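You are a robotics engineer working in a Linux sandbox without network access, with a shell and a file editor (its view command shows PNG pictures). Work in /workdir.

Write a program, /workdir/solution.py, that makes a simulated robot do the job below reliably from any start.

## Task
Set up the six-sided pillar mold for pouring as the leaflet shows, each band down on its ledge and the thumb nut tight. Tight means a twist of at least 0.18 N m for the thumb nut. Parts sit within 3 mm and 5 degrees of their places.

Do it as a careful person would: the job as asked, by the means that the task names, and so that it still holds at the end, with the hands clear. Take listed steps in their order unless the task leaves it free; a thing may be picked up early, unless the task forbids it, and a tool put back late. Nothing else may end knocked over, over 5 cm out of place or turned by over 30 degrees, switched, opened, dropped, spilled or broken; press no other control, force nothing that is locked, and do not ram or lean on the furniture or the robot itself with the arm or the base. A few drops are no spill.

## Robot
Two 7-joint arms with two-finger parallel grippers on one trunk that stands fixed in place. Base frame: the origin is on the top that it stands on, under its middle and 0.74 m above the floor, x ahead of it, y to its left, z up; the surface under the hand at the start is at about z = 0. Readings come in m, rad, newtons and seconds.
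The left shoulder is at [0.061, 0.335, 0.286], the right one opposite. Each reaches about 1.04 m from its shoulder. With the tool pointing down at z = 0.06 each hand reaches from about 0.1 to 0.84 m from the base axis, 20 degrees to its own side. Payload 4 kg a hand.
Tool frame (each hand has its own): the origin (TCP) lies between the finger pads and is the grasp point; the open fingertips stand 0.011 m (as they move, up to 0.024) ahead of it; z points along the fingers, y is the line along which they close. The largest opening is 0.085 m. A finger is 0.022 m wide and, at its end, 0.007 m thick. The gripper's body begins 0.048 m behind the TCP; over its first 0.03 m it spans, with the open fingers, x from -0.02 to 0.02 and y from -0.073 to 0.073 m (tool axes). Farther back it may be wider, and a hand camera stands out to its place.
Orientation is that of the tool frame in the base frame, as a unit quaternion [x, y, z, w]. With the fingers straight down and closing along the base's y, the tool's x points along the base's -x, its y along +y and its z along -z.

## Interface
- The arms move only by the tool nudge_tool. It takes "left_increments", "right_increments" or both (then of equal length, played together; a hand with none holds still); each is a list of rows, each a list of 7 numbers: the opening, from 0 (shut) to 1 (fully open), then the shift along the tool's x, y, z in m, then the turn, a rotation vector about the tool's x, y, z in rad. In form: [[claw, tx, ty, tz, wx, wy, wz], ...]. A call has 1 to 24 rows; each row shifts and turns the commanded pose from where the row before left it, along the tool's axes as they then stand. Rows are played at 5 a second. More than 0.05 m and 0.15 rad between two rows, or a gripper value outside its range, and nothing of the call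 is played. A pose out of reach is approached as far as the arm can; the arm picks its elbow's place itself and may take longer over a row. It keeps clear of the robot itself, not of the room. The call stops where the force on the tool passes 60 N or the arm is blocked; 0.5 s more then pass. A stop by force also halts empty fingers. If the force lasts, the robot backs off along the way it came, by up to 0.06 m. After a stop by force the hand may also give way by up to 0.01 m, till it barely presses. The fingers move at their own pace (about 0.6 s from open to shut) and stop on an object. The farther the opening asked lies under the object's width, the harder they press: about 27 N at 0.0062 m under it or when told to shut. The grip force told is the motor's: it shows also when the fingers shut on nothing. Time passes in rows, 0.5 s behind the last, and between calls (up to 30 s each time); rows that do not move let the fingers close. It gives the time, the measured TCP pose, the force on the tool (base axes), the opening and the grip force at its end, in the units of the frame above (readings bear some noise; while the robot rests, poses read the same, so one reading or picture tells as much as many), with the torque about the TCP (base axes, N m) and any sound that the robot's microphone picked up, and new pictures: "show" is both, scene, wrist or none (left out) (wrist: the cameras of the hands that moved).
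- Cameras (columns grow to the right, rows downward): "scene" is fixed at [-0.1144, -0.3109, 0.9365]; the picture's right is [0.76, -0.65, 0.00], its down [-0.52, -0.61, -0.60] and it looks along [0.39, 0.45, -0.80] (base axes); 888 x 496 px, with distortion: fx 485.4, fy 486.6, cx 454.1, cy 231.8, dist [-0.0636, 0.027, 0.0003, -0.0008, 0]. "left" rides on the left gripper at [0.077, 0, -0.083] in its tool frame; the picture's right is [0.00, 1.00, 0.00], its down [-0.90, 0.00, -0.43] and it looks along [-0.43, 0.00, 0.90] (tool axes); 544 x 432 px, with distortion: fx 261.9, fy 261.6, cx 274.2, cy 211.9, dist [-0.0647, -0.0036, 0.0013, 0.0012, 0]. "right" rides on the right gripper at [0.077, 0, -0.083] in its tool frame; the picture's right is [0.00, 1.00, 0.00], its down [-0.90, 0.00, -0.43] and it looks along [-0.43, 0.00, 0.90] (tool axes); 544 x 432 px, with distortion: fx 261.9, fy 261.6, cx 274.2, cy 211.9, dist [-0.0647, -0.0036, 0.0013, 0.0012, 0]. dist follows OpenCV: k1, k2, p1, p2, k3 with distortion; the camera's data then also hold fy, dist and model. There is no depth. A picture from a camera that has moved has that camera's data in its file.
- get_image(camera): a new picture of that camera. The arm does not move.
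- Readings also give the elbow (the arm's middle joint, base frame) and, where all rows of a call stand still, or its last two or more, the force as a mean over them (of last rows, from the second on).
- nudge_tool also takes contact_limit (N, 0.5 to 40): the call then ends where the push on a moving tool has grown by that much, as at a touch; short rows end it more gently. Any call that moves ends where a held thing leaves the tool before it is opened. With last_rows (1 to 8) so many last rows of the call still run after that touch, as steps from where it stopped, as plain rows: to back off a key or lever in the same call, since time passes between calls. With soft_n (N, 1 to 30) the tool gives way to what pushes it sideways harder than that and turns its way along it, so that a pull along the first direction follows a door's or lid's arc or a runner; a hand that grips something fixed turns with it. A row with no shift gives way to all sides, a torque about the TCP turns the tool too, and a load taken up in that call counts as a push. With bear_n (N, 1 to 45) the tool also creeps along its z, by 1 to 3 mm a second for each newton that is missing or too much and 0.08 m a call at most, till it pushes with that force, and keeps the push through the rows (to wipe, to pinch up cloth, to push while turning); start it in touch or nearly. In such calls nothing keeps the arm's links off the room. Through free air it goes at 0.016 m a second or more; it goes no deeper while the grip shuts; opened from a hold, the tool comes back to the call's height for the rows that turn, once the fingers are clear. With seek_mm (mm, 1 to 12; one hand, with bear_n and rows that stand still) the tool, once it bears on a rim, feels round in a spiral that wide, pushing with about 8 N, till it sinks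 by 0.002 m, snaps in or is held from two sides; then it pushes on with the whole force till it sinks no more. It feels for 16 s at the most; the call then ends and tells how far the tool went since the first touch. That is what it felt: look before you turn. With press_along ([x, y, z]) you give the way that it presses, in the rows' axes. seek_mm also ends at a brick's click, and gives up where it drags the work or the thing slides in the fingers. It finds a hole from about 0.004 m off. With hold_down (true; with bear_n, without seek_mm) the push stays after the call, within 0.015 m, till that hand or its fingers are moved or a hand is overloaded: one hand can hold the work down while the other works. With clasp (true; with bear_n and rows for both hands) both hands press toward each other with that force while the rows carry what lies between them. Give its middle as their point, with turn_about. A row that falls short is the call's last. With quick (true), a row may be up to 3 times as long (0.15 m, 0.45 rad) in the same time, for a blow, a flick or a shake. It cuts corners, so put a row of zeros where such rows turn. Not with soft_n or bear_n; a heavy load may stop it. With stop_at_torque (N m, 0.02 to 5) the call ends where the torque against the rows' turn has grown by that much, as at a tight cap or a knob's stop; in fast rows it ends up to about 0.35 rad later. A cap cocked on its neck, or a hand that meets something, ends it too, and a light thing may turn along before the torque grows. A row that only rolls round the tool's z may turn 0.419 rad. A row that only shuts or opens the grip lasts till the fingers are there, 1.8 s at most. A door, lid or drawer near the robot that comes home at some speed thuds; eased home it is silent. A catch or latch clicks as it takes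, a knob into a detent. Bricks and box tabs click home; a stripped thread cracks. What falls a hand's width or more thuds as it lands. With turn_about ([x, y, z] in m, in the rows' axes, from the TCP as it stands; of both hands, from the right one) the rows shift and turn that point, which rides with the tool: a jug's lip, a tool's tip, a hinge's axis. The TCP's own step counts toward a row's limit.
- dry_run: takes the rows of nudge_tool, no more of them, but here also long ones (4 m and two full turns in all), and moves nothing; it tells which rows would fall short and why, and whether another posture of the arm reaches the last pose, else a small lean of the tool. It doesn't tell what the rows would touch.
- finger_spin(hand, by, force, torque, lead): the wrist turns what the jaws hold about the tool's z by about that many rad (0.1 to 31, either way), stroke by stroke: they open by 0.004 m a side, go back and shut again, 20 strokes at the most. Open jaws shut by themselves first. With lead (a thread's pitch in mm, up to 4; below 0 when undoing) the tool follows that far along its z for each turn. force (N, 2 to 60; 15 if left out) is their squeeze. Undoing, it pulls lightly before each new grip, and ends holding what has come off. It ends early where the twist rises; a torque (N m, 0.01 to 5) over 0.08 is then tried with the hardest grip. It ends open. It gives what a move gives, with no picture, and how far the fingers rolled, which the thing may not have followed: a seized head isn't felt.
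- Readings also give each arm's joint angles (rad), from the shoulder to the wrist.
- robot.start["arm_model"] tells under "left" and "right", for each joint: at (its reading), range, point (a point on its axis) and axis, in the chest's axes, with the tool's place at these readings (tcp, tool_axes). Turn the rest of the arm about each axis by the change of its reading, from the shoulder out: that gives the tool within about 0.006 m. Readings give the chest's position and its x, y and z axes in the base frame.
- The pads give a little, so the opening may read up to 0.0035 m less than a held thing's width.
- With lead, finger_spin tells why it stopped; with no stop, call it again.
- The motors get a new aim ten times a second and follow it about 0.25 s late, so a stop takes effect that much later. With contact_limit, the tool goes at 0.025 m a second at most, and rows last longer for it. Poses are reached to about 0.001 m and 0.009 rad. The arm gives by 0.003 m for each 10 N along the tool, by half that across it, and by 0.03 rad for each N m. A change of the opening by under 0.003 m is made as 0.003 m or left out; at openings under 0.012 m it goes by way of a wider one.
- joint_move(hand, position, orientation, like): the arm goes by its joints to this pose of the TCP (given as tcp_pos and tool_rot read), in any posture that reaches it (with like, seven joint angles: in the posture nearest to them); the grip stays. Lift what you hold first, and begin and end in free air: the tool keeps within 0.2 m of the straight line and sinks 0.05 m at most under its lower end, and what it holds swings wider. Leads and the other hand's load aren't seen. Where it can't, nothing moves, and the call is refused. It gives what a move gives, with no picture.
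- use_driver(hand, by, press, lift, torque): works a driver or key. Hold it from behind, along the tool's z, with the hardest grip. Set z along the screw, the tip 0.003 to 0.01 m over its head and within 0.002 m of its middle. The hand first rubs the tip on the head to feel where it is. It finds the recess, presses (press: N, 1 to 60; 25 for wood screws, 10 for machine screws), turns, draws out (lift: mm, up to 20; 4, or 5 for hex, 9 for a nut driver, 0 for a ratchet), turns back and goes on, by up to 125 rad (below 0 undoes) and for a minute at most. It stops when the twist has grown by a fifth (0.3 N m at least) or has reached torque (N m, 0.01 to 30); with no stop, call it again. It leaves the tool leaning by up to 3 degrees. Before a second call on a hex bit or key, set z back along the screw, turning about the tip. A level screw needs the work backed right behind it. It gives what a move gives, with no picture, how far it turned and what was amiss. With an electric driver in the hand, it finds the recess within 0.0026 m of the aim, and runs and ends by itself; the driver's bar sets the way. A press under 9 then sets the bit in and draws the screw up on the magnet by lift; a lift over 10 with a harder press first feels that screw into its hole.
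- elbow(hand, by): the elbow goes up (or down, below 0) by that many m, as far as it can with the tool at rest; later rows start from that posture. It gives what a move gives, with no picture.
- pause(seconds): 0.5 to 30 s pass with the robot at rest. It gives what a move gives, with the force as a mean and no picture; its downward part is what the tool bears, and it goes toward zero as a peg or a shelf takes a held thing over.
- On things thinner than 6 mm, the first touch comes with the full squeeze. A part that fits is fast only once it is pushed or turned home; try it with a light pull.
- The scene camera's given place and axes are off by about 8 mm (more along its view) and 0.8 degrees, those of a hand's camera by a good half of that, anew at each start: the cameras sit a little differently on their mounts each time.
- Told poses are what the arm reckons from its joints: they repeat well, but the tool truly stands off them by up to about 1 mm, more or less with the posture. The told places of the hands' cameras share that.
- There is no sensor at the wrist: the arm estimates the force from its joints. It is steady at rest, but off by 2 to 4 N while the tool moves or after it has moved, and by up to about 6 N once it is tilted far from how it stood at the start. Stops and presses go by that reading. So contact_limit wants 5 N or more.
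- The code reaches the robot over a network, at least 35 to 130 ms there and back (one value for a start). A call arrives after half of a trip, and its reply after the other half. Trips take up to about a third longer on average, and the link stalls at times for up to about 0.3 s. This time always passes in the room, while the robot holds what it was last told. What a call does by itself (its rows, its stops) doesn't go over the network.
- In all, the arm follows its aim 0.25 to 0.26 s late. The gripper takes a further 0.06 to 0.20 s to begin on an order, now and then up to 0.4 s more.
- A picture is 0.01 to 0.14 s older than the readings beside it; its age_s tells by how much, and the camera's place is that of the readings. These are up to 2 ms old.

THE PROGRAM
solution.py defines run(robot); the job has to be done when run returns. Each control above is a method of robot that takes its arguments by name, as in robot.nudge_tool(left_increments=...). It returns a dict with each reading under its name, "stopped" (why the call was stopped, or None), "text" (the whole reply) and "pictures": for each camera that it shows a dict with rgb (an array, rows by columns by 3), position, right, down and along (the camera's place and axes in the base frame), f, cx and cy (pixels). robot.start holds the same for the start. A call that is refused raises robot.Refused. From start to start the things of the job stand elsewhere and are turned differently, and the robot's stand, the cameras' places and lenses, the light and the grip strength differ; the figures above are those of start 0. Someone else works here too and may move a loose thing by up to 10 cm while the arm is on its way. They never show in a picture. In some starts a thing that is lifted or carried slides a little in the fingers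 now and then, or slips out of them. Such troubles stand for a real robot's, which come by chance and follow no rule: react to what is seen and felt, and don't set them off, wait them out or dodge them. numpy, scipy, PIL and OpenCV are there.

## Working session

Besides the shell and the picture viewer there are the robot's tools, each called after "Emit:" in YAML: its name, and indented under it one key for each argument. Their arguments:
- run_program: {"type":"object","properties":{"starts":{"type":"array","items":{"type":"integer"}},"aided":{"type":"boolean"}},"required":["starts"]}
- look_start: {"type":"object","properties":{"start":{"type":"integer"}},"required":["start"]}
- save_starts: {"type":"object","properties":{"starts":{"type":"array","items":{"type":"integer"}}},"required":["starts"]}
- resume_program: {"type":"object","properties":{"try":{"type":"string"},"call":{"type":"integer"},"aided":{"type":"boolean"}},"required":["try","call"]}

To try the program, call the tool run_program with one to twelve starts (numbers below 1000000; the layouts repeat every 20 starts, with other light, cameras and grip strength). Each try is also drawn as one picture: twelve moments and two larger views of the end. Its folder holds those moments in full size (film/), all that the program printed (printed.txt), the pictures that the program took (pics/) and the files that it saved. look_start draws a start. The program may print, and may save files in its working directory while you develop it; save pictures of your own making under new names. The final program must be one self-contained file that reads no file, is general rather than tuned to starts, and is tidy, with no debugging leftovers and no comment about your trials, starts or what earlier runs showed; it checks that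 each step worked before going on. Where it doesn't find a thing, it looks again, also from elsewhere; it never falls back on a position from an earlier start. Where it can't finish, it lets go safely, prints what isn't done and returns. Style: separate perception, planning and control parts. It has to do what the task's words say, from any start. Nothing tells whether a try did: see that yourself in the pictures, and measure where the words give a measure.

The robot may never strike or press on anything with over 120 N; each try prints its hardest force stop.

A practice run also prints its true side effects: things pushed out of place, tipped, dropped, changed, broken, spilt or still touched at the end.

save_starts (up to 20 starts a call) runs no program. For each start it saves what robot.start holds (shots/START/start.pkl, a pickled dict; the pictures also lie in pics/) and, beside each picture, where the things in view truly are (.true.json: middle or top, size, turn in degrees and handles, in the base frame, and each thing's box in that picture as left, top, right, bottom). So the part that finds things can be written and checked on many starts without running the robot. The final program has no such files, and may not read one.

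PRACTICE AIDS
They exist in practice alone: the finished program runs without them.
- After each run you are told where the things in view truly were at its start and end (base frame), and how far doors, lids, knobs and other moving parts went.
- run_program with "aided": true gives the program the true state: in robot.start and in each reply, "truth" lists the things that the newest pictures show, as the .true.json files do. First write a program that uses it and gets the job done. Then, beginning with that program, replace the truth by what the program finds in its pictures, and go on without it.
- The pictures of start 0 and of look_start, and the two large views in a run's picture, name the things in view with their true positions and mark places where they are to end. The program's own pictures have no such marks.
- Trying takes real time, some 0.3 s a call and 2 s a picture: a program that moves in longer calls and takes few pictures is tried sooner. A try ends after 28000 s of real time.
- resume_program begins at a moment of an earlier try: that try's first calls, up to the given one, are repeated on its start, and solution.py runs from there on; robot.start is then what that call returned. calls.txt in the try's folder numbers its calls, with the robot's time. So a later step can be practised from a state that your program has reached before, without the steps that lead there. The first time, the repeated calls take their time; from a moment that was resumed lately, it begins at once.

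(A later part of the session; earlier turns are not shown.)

View /workdir/view/sc0.png

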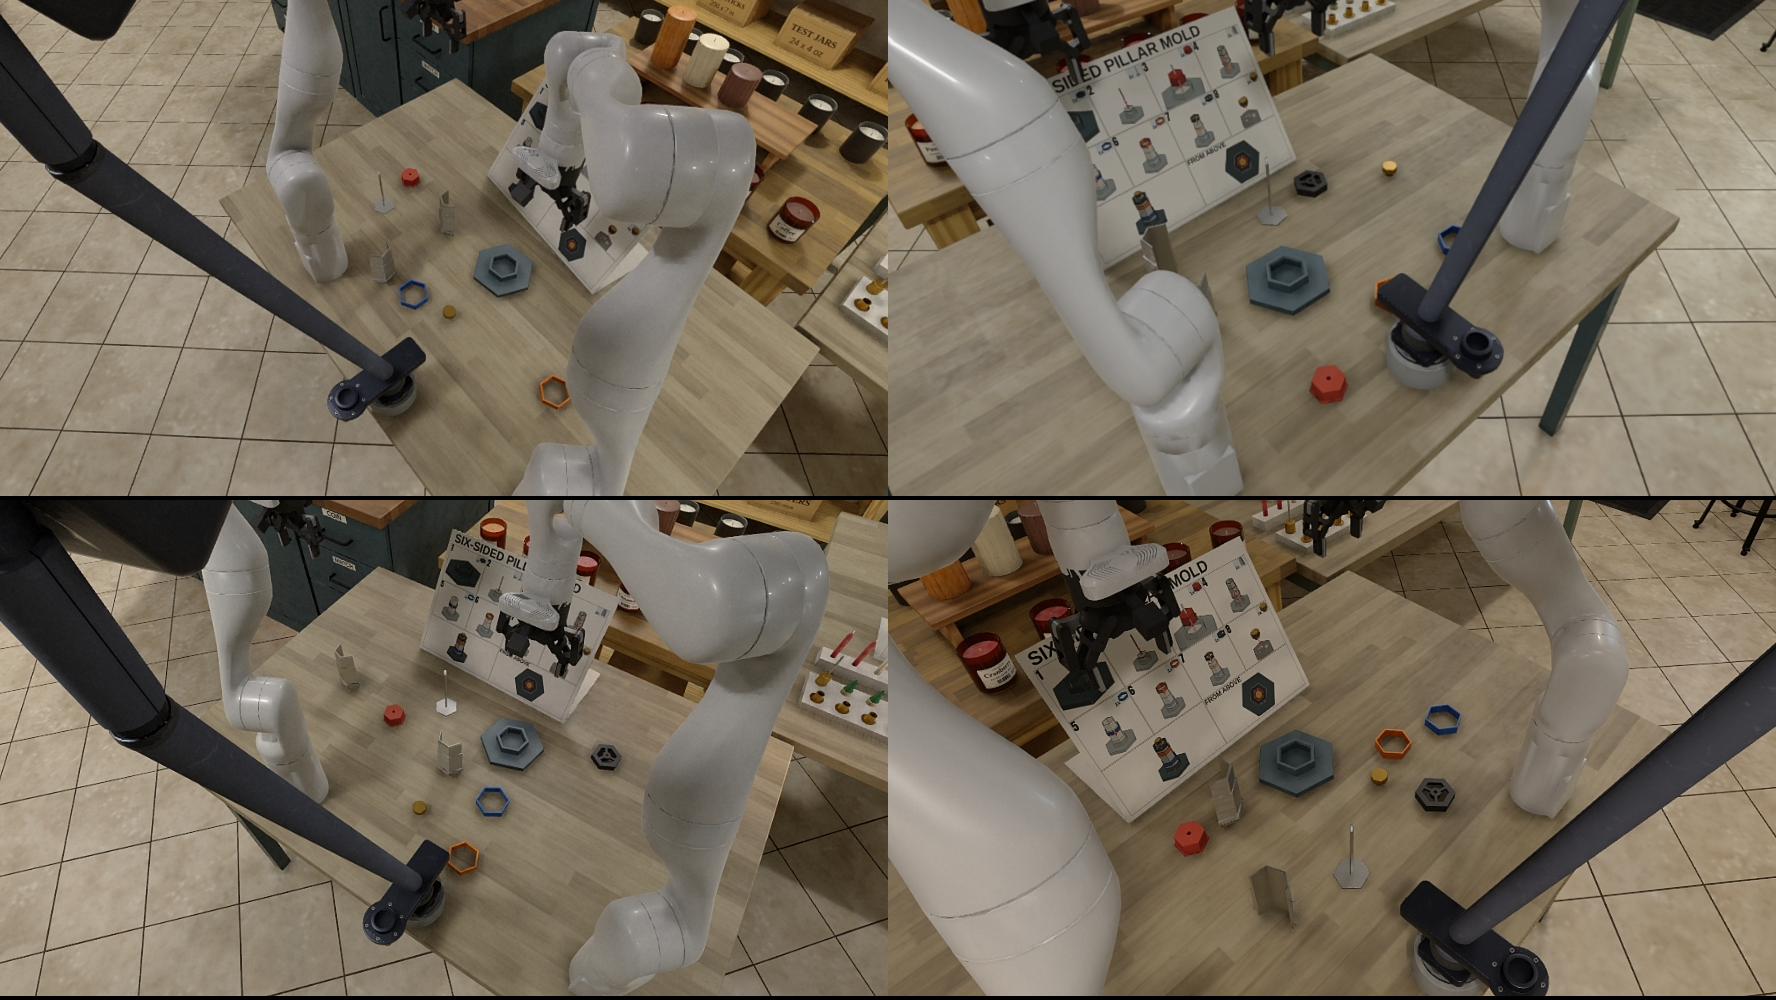

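View /workdir/view/sc1.png

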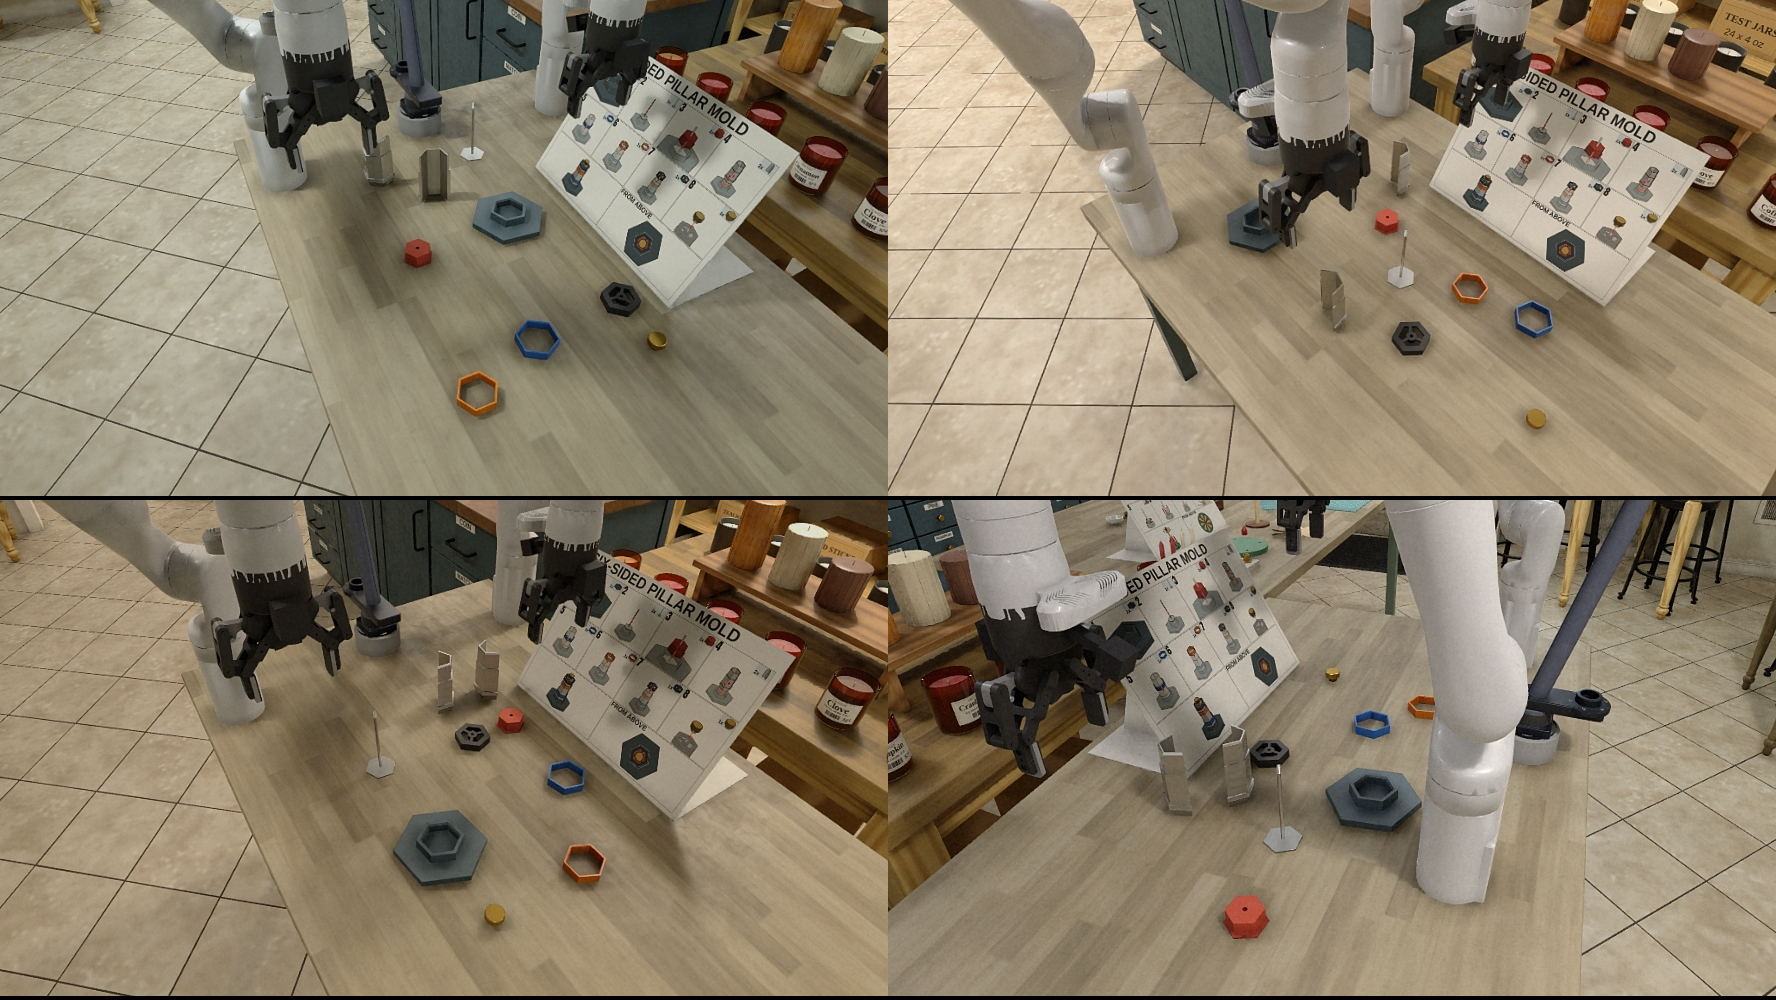

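View /workdir/view/sc2.png

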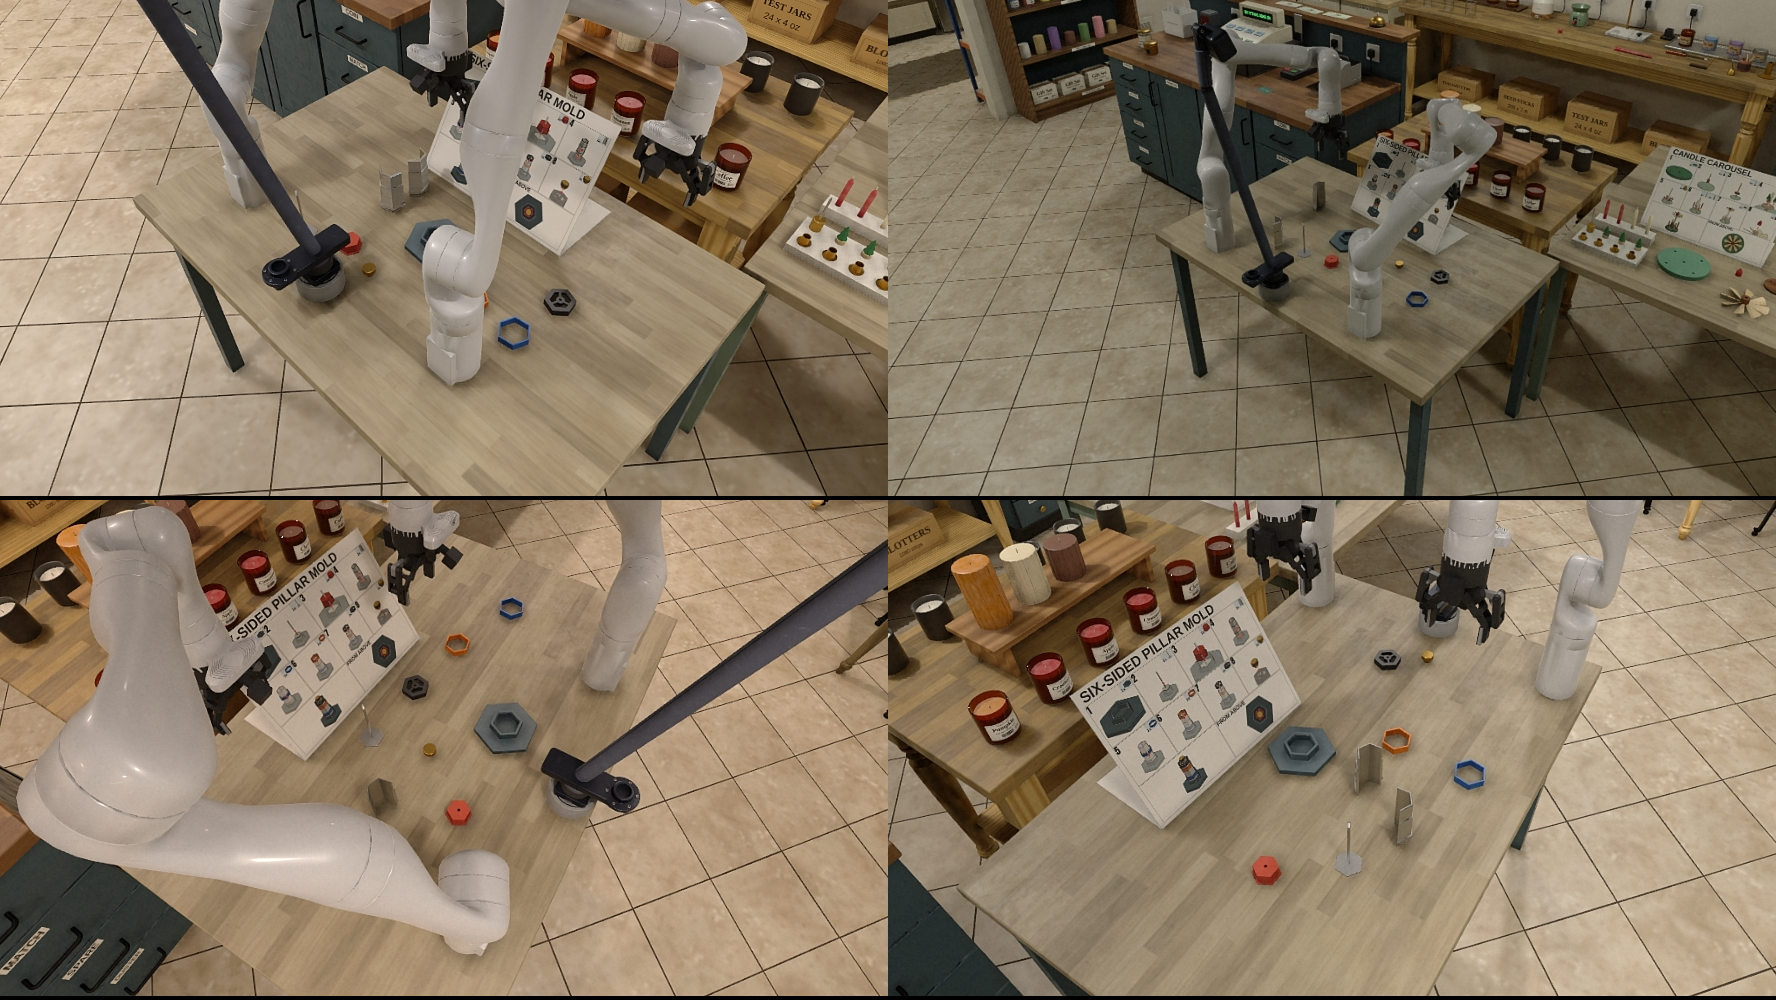

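View /workdir/view/sc3.png

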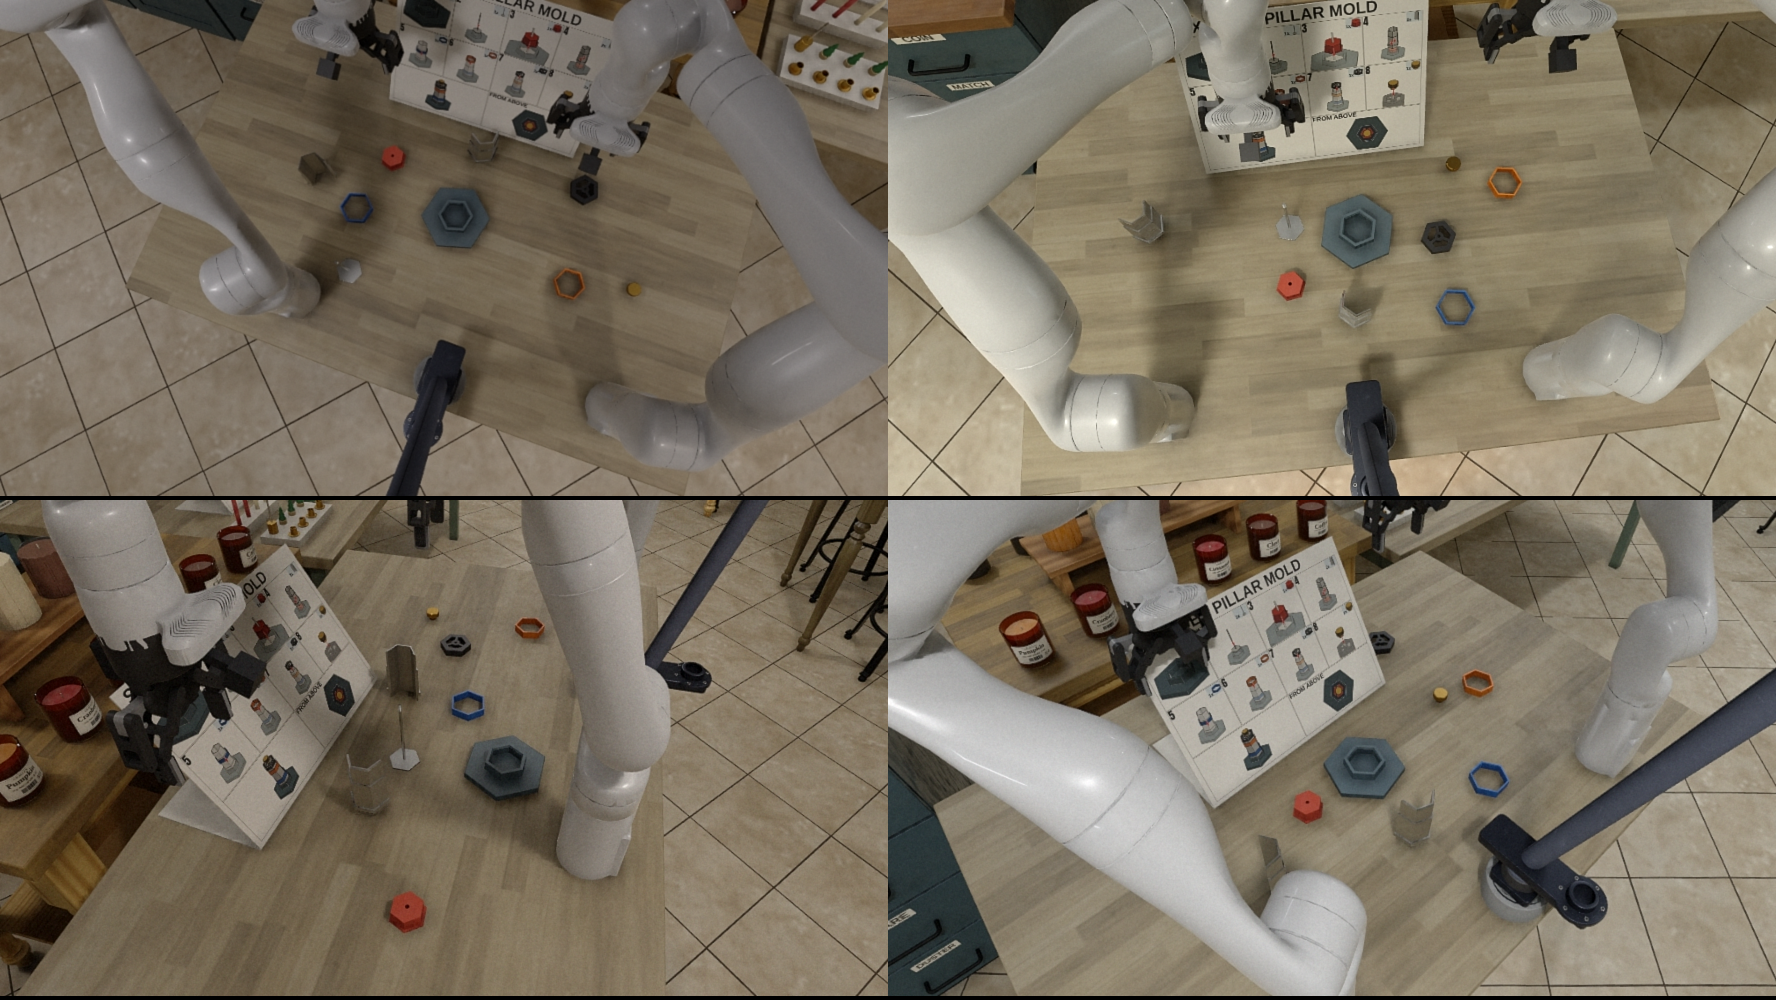

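View /workdir/view/sc4.png

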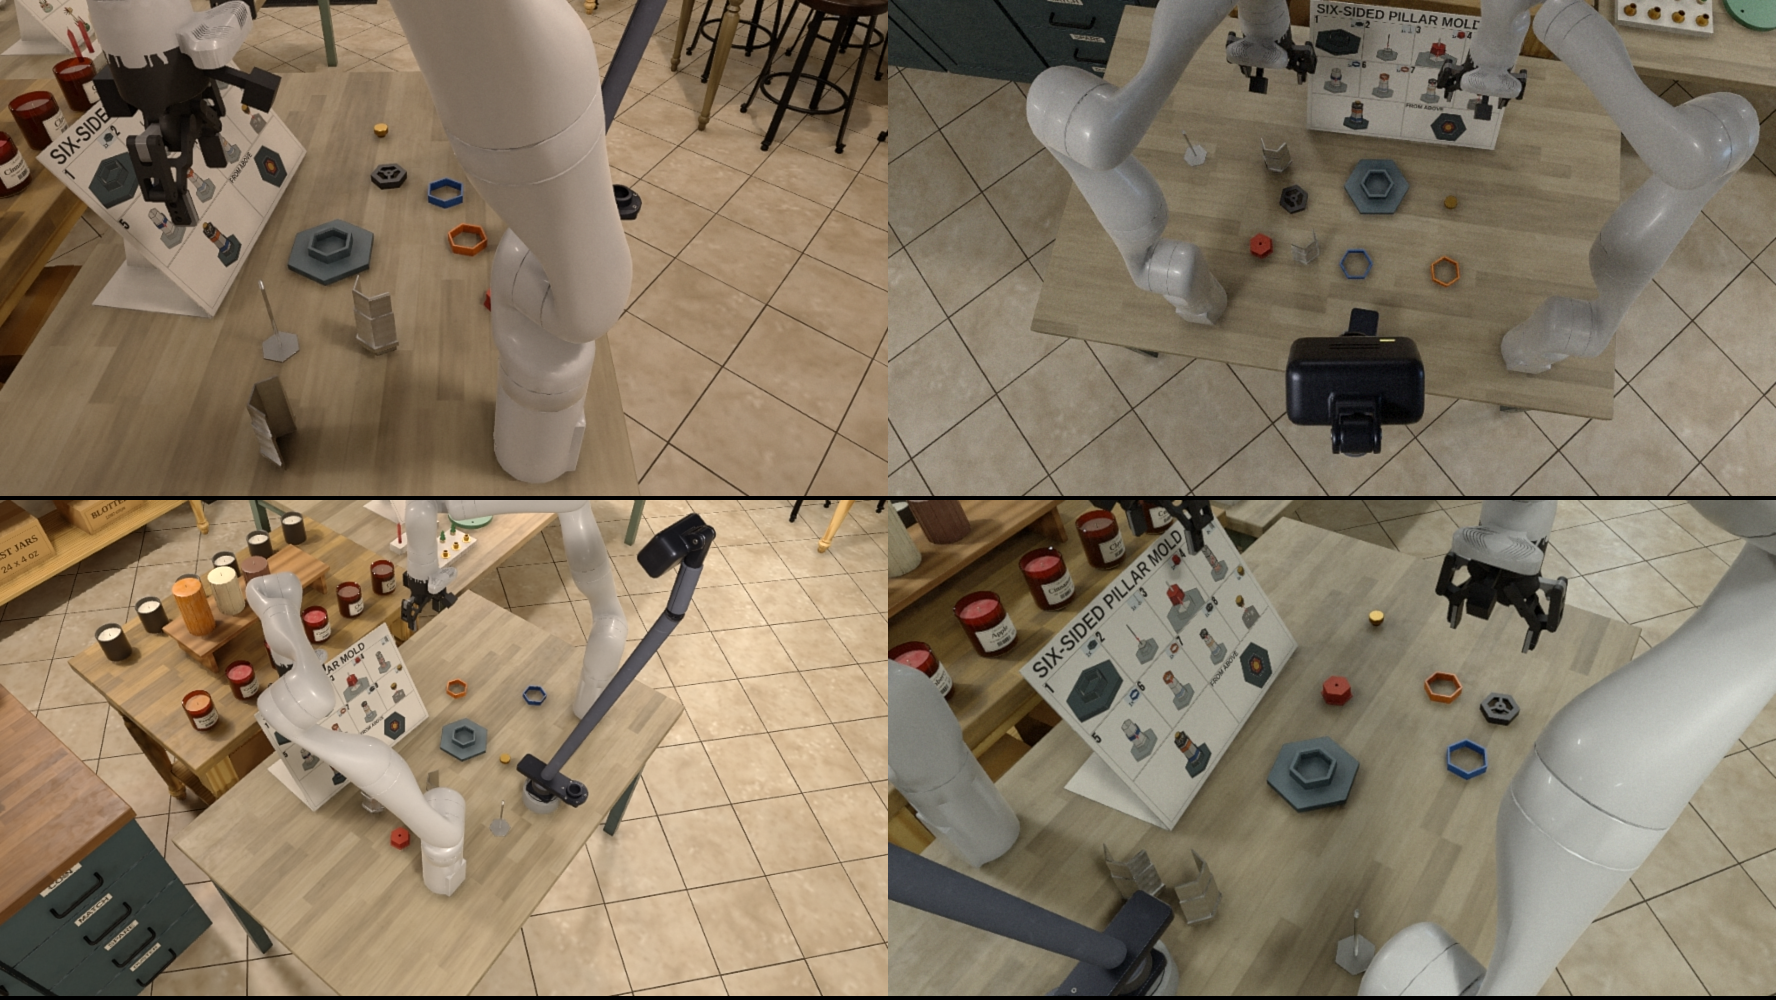

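```bash
cd /workdir; mkdir -p dev; cat > dev/lib0.py <<'E'
import numpy as np, pickle
from scipy.spatial.transform import Rotation as Rot
def Rz(a): return Rot.from_euler('z',a).as_matrix()
DOWN=np.array([[-1.,0,0],[0,1,0],[0,0,-1]])
CAM_P=np.array([0.077,0,-0.083])
a=np.arctan2(0.4305,0.9026)
CAM_R=np.array([[0,1,0],[-np.cos(a),0,-np.sin(a)],[-np.sin(a),0,np.cos(a)]]).T
class Bot:
    def __init__(s,robot):
        s.r=robot; s.last=robot.start; s.grip={'left':1.,'right':1.}; s.shots=[]
        s.cmd={h:s.pose(h) for h in s.grip}
    def pose(s,h): return np.array(s.last[h+'_tcp_pos']),Rot.from_quat(s.last[h+'_tool_rot']).as_matrix()
    def go(s,h,p=None,R=None,grip=None,step=0.04,astep=0.14,hold=0,**kw):
        p0,R0=s.pose(h)
        p=p0 if p is None else np.array(p,float); R=R0 if R is None else R
        if grip is not None: s.grip[h]=grip
        rv=Rot.from_matrix(R0.T@R).as_rotvec()
        n=max(1,int(np.ceil(np.linalg.norm(p-p0)/step)),int(np.ceil(np.linalg.norm(rv)/astep)))
        rows=[]
        for i in range(n):
            Ri=R0@Rot.from_rotvec(rv*i/n).as_matrix()
            rows.append([s.grip[h],*(Ri.T@(p-p0)/n),*(rv/n)])
        rows+=[[s.grip[h],0,0,0,0,0,0]]*hold
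        rows=[[float(x) for x in r] for r in rows]
        while rows:
            s.last=s.r.nudge_tool(**{h+'_increments':rows[:24]},**kw); rows=rows[24:]
            if s.last['stopped']: print('STOP',s.last['stopped']); break
        p1,R1=s.pose(h)
        print(h,'t',s.last['time_s'],'err',np.round((p1-p)*1000,1),np.round(np.degrees(Rot.from_matrix(R1@R.T).as_rotvec()),2),'F',s.last[h+'_force'],'op',s.last[h+'_opening'],s.last[h+'_finger_force'])
        return s.last
    def shot(s,h,tag=''):
        r=s.r.get_image(camera=h)
        d=dict(r['pictures'][h]); d['tag']=tag; d['hand']=h; d['truth']=r.get('truth')
        if h!='scene': d['tcp']=s.pose(h)
        s.shots.append(d); return r
    def save(s): pickle.dump(s.shots,open('shots.pkl','wb'))
def truth(r,name):
    t=r['truth']
    if isinstance(t,dict): t=t['things']
    return [x for x in t if x['name']==name]
def cam_to_tool(c,along,down_hint):
    along=np.array(along,float); along/=np.linalg.norm(along)
    d=np.array(down_hint,float); d-=along*(d@along); d/=np.linalg.norm(d)
    Rc=np.array([np.cross(d,along),d,along]).T
    R=Rc@CAM_R.T
    return np.array(c)-R@CAM_P,R
E
cat dev/lib0.py > solution.py; cat >> solution.py <<'E'
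def run(robot):
    b=Bot(robot)
    print(robot.start['truth'])
    L=truth(robot.start,'leaflet')[0]
    Rl=Rz(np.radians(L['yaw'])); c=np.array(L['centre'])
    up=Rl@np.array([0,0.193,0.265]); up/=np.linalg.norm(up)
    ex=Rl[:,0]; n=np.cross(ex,up)
    print(n)
    h='right'
    first=True
    for v,us,d in [(0.04,[0.0],0.27),(0.095,[-0.15,-0.05,0.05,0.15],0.165),(0.01,[0.15,0.05,-0.05,-0.15],0.165),(-0.06,[-0.1,0.1],0.165)]:
        for u in us:
            p,R=cam_to_tool(c+ex*u+up*v+n*d,-n,up)
            b.go(h,p,R)
            r=b.shot(h)
            if first: print(r.keys(), r['text']); first=False
    b.save()
E
```

```text
(no output)
```

Emit:
run_program:
  starts: [0]
  aided: true

```text
start 0: the program ran to its end; ended at 19 s after 22 calls; force stops 0; side effects: none; picture: runs/002_start0/film.png
truly, at the start (base frame, m): mold foot middle [0.355, 0.058, 0.015], turned -83.0 degrees; wick pin middle [0.26, 0.389, 0.064], turned -117.0 degrees; mold seal middle [0.364, 0.416, 0.012], turned -113.0 degrees; mold half middle [0.145, 0.212, 0.055], turned -168.0 degrees; mold half middle [0.332, 0.236, 0.055], turned 65.0 degrees; wide band middle [0.161, 0.138, 0.008], turned 0.0 degrees; narrow band middle [0.239, -0.21, 0.008], turned -7.0 degrees; centering cap middle [0.37, -0.274, 0.008], turned -147.0 degrees; thumb nut middle [0.191, 0.053, 0.01], turned -136.0 degrees; leaflet middle [0.591, 0.079, 0.133], turned -99.0 degrees
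truly, at the end (base frame, m): mold foot middle [0.355, 0.058, 0.015], turned -83.0 degrees; wick pin middle [0.26, 0.389, 0.064], turned -117.0 degrees; mold seal middle [0.364, 0.416, 0.012], turned -113.0 degrees; mold half middle [0.145, 0.212, 0.055], turned -168.0 degrees; mold half middle [0.332, 0.236, 0.055], turned 65.0 degrees; wide band middle [0.161, 0.138, 0.008], turned 0.0 degrees; narrow band middle [0.239, -0.21, 0.008], turned -7.0 degrees; centering cap middle [0.37, -0.274, 0.008], turned -147.0 degrees; thumb nut middle [0.191, 0.053, 0.01], turned -136.0 degrees; leaflet middle [0.591, 0.079, 0.133], turned -99.0 degrees; fall candle middle [0.935, -0.026, 0.084], turned -90.0 degrees; fall candle middle [0.937, 0.116, 0.084], turned -96.0 degrees
[{'name': 'mold foot', 'centre': [0.355, 0.058, 0.015], 'size': [0.143, 0.124, 0.03], 'yaw': -83.0, 'tilt': 0, 'foot_top_z': [0.0, 0.03]}, {'name': 'wick pin', 'centre': [0.26, 0.389, 0.064], 'size': [0.055, 0.047, 0.128], 'yaw': -117.0, 'tilt': 0, 'foot_top_z': [0.0, 0.128]}, {'name': 'mold seal', 'centre': [0.364, 0.416, 0.012], 'size': [0.055, 0.047, 0.024], 'yaw': -113.0, 'tilt': 0, 'foot_top_z': [0.0, 0.024]}, {'name': 'mold half', 'centre': [0.145, 0.212, 0.055], 'size': [0.066, 0.028, 0.11], 'yaw': -168.0, 'tilt': 0, 'foot_top_z': [0.0, 0.11]}, {'name': 'mold half', 'centre': [0.332, 0.236, 0.055], 'size': [0.066, 0.028, 0.11], 'yaw': 65.0, 'tilt': 0, 'foot_top_z': [0.0, 0.11]}, {'name': 'wide band', 'centre': [0.161, 0.138, 0.008], 'size': [0.068, 0.059, 0.016], 'yaw': 0.0, 'tilt': 0, 'foot_top_z': [0.0, 0.016]}, {'name': 'narrow band', 'centre': [0.239, -0.21, 0.008], 'size': [0.064, 0.055, 0.016], 'yaw': -7.0, 'tilt': 0, 'foot_top_z': [0.0, 0.016]}, {'name': 'centering cap', 'centre': [0.37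, -0.274, 0.008], 'size': [0.065, 0.056, 0.015], 'yaw': -147.0, 'tilt': 0, 'foot_top_z': [0.0, 0.015]}, {'name': 'thumb nut', 'centre': [0.191, 0.053, 0.01], 'size': [0.028, 0.028, 0.02], 'yaw': -136.0, 'tilt': 0, 'foot_top_z': [0.0, 0.02]}, {'name': 'leaflet', 'centre': [0.591, 0.079, 0.133], 'size': [0.42, 0.193, 0.265], 'yaw': -99.0, 'tilt': 0, 'foot_top_z': [0.0, 0.265]}]
[-0.79838817  0.12645226  0.58871568]
right t 1.7 err [-0.   0.8  0.5] [ 0.11 -0.01  0.16] F [-0.2, 1.3, 0.2] op 0.085 0.1
dict_keys(['stopped', 'text', 'taken', 'truth', 'pictures']) taken
right t 5.1 err [-24.7 -24.8   1.5] [ 0.09 -0.26 -0.32] F [-0.4, 1.4, 0.6] op 0.085 0.1
right t 6.7 err [-0.   0.5  0.2] [ 0.42 -0.03  0.35] F [0.6, 1.9, 0.2] op 0.085 0.0
right t 8.1 err [ 0.  -0.8  0.7] [-0.27  0.13  0.29] F [0.8, 2.4, 0.0] op 0.085 0.1
right t 9.4 err [-1.   0.1  1. ] [-0.19  0.1  -0.05] F [0.6, 1.5, -0.2] op 0.085 0.1
right t 10.7 err [ 1.2  0.5 -0.9] [-0.02 -0.25 -0.34] F [-0.3, 1.3, -0.1] op 0.085 0.0
right t 12.1 err [-0.9  0.7 -0.2] [-0.1   0.12  0.1 ] F [-0.2, 0.7, -0.1] op 0.085 0.2
right t 13.3 err [ 0.9 -1.3  0.7] [-0.08  0.09 -0.02] F [1.0, 1.6, -1.0] op 0.085 0.0
right t 14.9 err [-0.2  0.3  0.2] [ 0.24 -0.16  0.07] F [-0.9, 1.0, 0.9] op 0.085 0.2
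right t 16.5 err [-0.3  0.3  0.8] [ 0.02 -0.14  0.01] F [-0.1, 1.1, 0.5] op 0.085 0.1
right t 19.1 err [ 0.1  0.4 -0. ] [ 0.03 -0.03  0.01] F [-0.3, 1.5, 1.1] op 0.085 0.0
```

```bash
cd /workdir; ls runs/002_start0 runs/002_start0/pics; cat runs/002_start0/calls.txt | head -30; python3 - <<'E'
import pickle,numpy as np,cv2
S=pickle.load(open('/workdir/runs/002_start0/shots.pkl','rb'))
ims=[cv2.resize(s['rgb'][::-1,::-1,::-1],None,fx=1.6,fy=1.6,interpolation=cv2.INTER_CUBIC) for s in S]
cv2.imwrite('view/l0.png',ims[0])
cv2.imwrite('view/l1.png',np.vstack([np.hstack(ims[1:3]),np.hstack(ims[3:5])]))
cv2.imwrite('view/l2.png',np.vstack([np.hstack([ims[8],ims[7]]),np.hstack([ims[6],ims[5]])]))
cv2.imwrite('view/l3.png',np.hstack(ims[9:11]))
E
```

```text
runs/002_start0:
calls.txt
film
film.png
pics
printed.txt
shots.pkl
solution.py

runs/002_start0/pics:
000_left.json
000_left.png
000_right.json
000_right.png
000_scene.json
000_scene.png
002_right.json
002_right.png
005_right.json
005_right.png
007_right.json
007_right.png
009_right.json
009_right.png
011_right.json
011_right.png
014_right.json
014_right.png
016_right.json
016_right.png
018_right.json
018_right.png
020_right.json
020_right.png
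023_right.json
023_right.png
025_right.json
025_right.png
1 1.7 s nudge_tool
2 1.8 s get_image
3 5.1 s nudge_tool
4 5.2 s get_image
5 6.7 s nudge_tool
6 6.8 s get_image
7 8.1 s nudge_tool
8 8.2 s get_image
9 9.4 s nudge_tool
10 9.4 s get_image
11 10.7 s nudge_tool
12 10.9 s get_image
13 12.1 s nudge_tool
14 12.1 s get_image
15 13.3 s nudge_tool
16 13.4 s get_image
17 14.9 s nudge_tool
18 15.0 s get_image
19 16.5 s nudge_tool
20 16.5 s get_image
21 19.1 s nudge_tool
22 19.2 s get_image
```

View /workdir/view/l1.png

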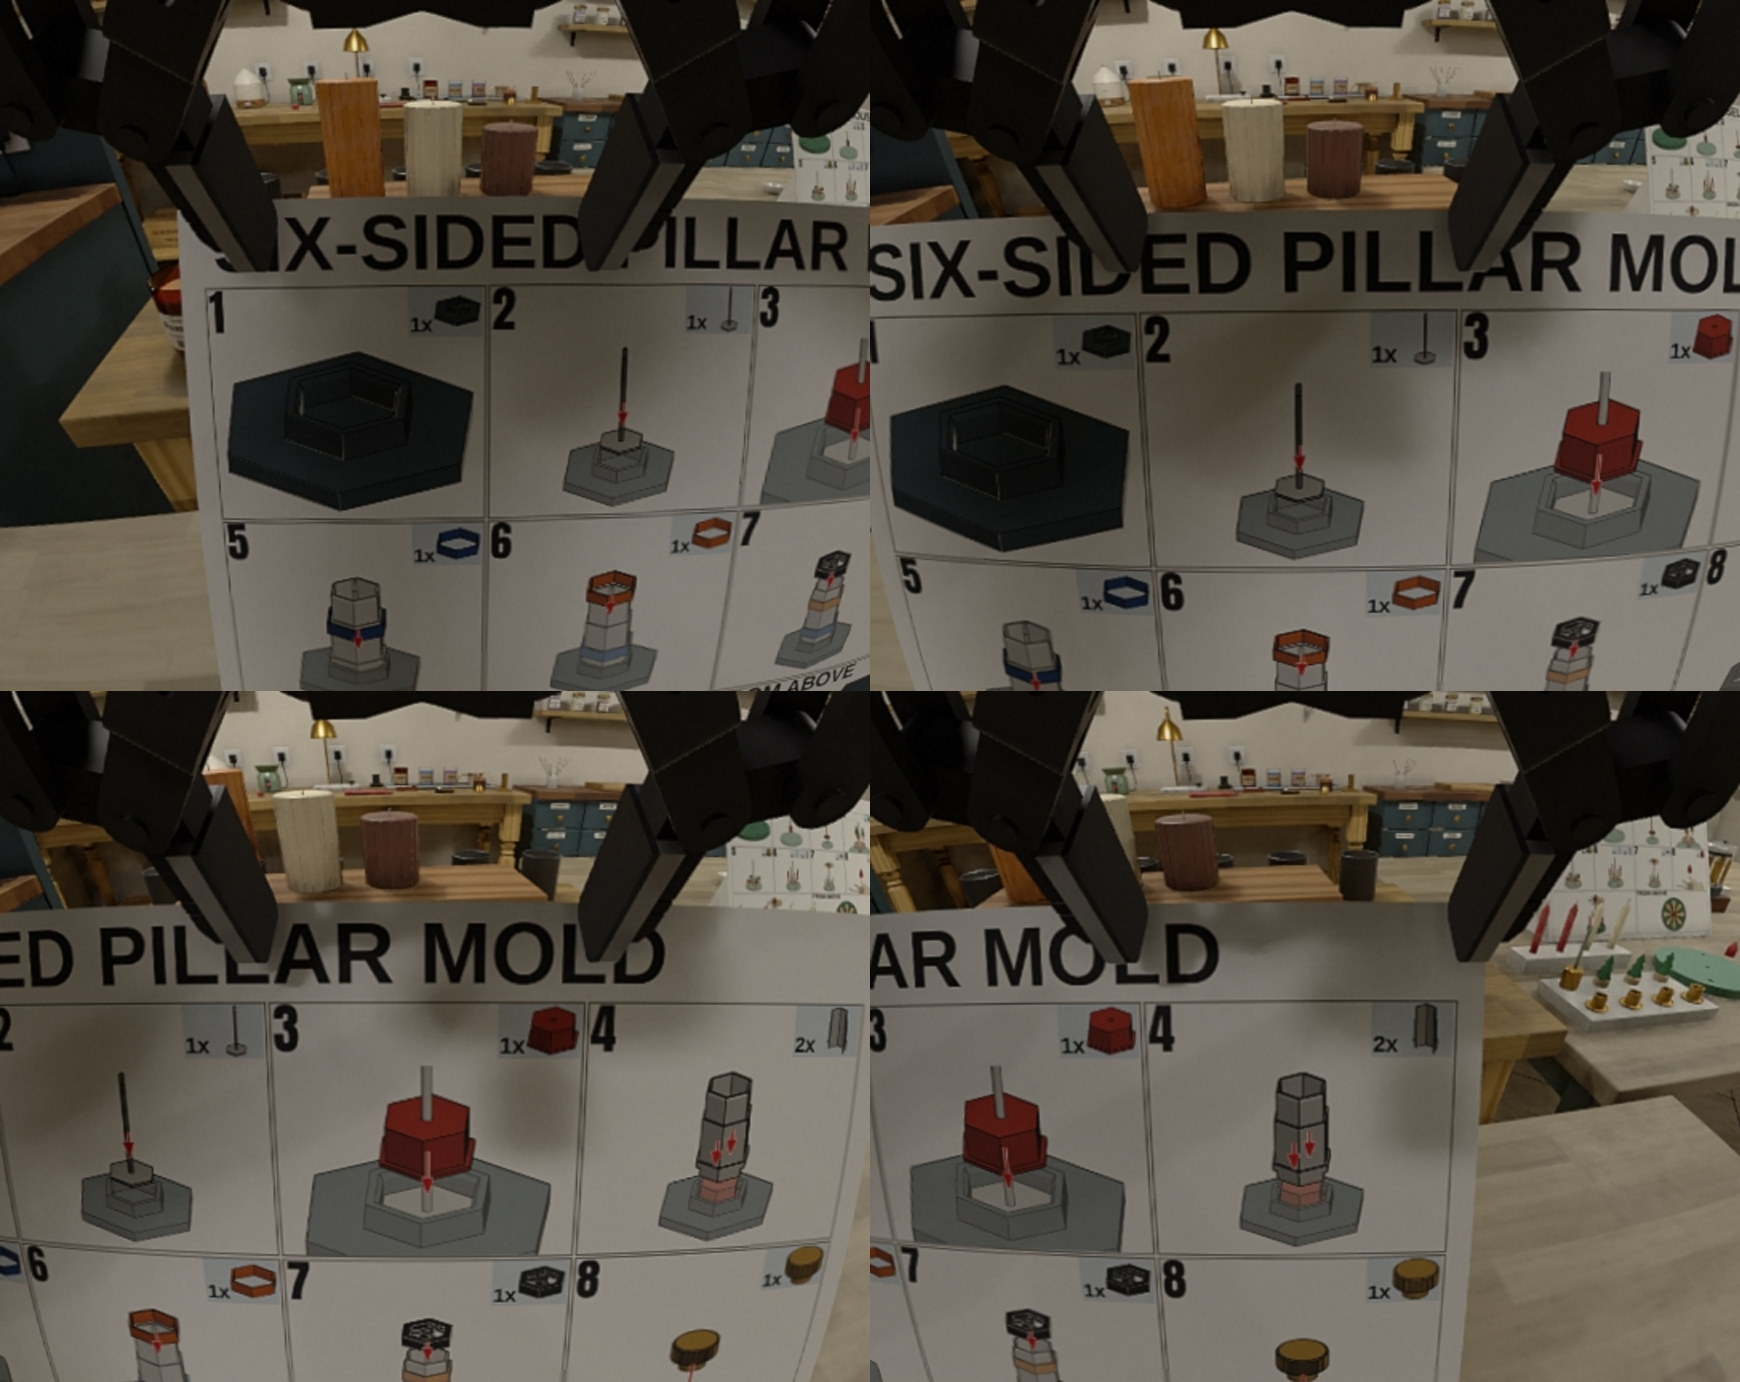

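View /workdir/view/l2.png

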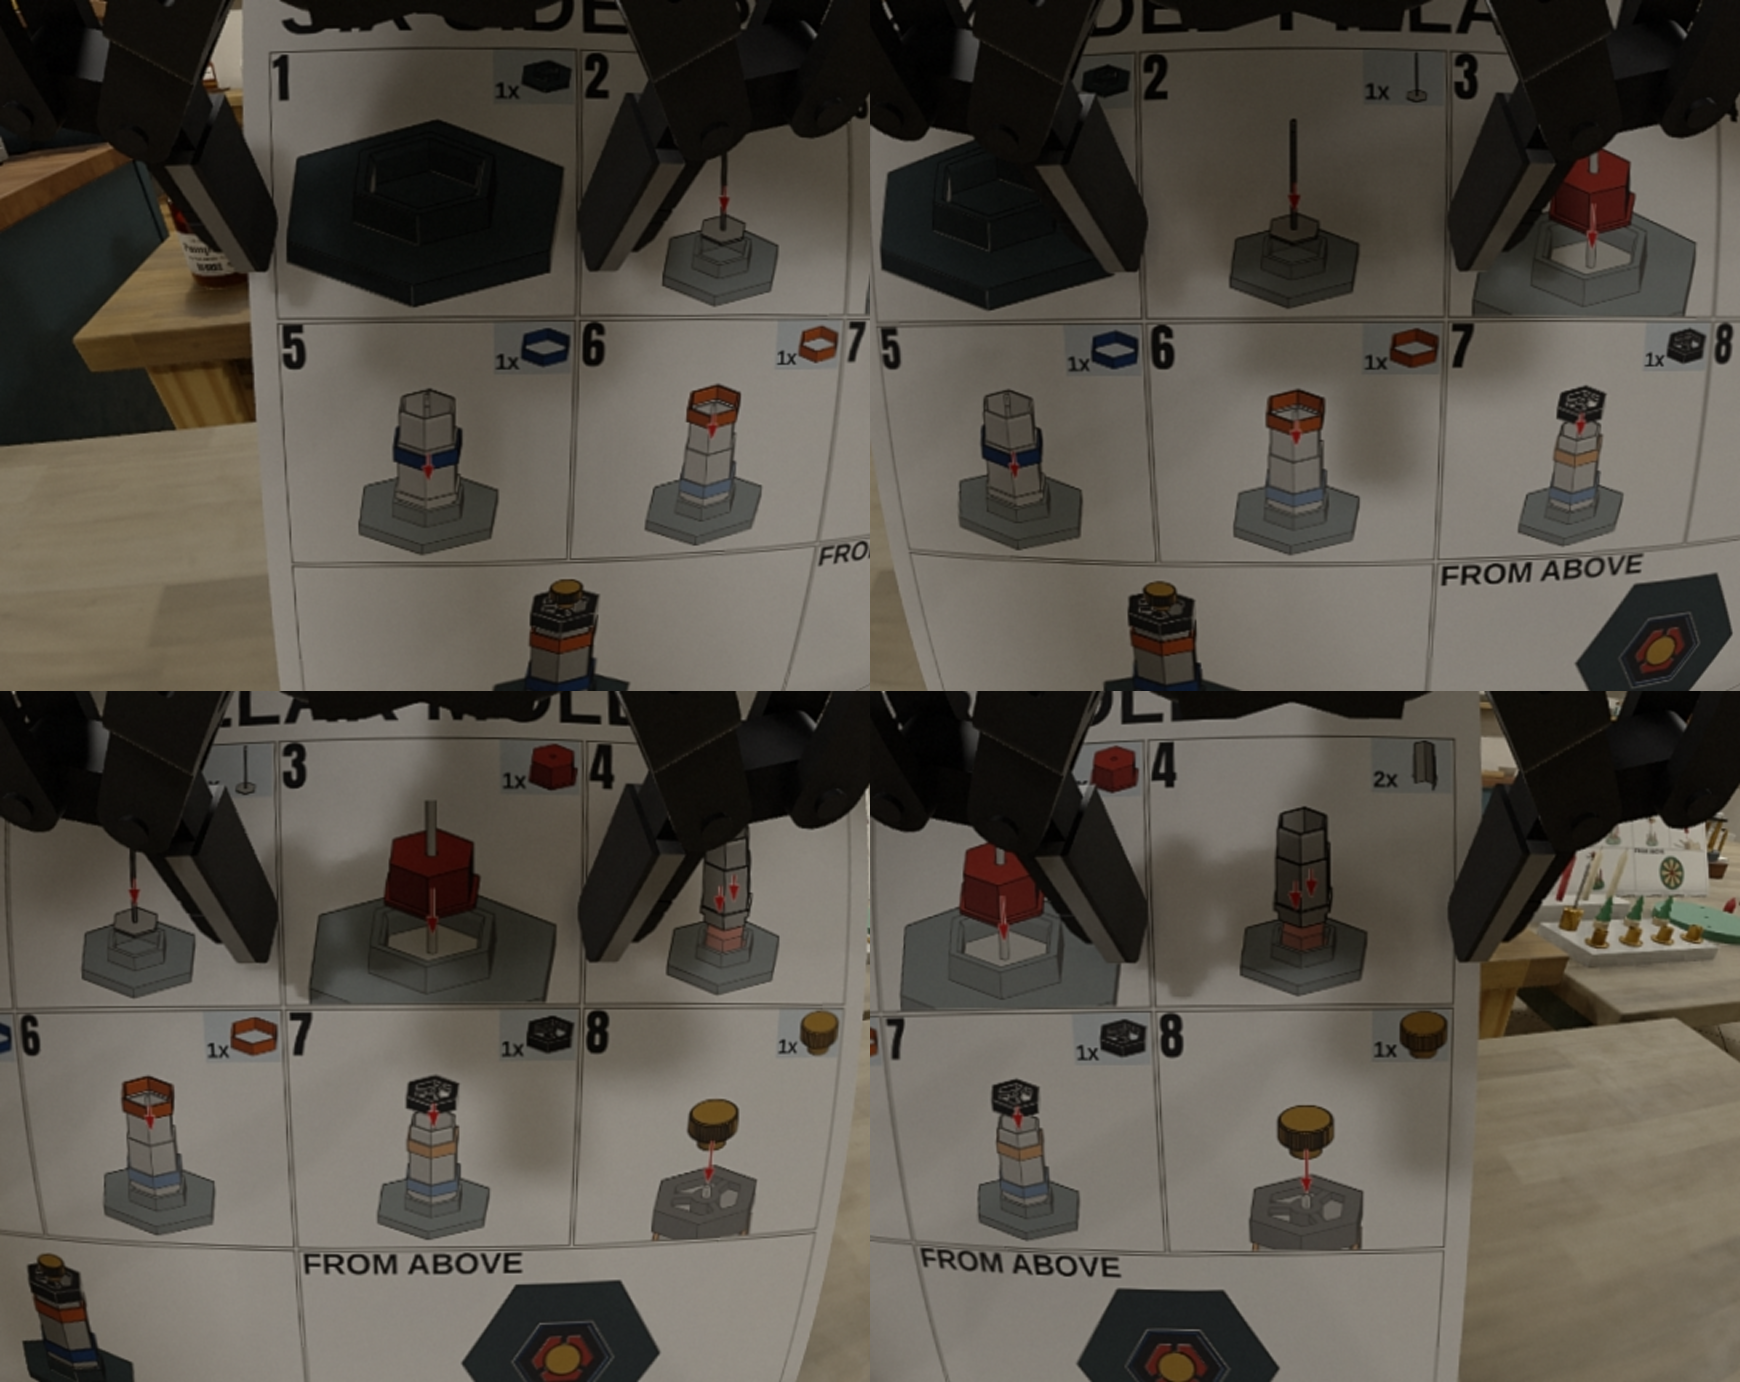

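```bash
cd /workdir; cat dev/lib0.py > solution.py; cat >> solution.py <<'E'
def run(robot):
    b=Bot(robot)
    T=robot.start['truth']
    h='right'
    def orbit(t,views,tag):
        c=np.array(t['centre'])
        p,R=b.pose(h); b.go(h,[p[0],p[1],0.2])
        first=True
        for az,el,d,dz in views:
            az=np.radians(az); el=np.radians(el)
            look=np.array([np.cos(az)*np.cos(el),np.sin(az)*np.cos(el),-np.sin(el)])
            tgt=c+[0,0,dz]
            el2=el-np.radians(14)
            al=np.array([np.cos(az)*np.cos(el2),np.sin(az)*np.cos(el2),-np.sin(el2)])
            p,R=cam_to_tool(tgt-look*d,al,[np.cos(az)*np.sin(el2),np.sin(az)*np.sin(el2),np.cos(el2)])
            if first: b.go(h,[p[0],p[1],0.2],R); first=False
            b.go(h,p,R); b.shot(h,tag)
    g=lambda n:[t for t in T if t['name']==n]
    orbit(g('mold foot')[0],[(0,90,0.15,0),(0,60,0.16,0),(60,60,0.16,0)],'foot')
    half=[t for t in g('mold half') if t['centre'][1]<0][0]
    orbit(half,[(0,90,0.12,0.055),(0,40,0.17,0.01),(71,40,0.17,0.01),(116,40,0.17,0.01),(161,40,0.17,0.01),(71,90,0.12,0.055),(0,90,0.12,0.055),(-60,40,0.17,0.01),(-109,40,0.17,0.01)],'half')
    orbit(g('wick pin')[0],[(0,90,0.12,0.064),(0,45,0.18,0.02)],'pin')
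    orbit(g('mold seal')[0],[(0,90,0.135,0),(0,50,0.125,0),(40,50,0.125,0)],'seal')
    orbit(g('narrow band')[0],[(90,90,0.135,0),(90,50,0.125,0)],'narrow')
    orbit(g('wide band')[0],[(90,90,0.135,0),(90,50,0.125,0)],'wide')
    orbit(g('centering cap')[0],[(90,90,0.135,0),(90,50,0.125,0)],'cap')
    orbit(g('thumb nut')[0],[(0,90,0.135,0),(0,40,0.12,0)],'nut')
    b.save()
E
```

```text
(no output)
```

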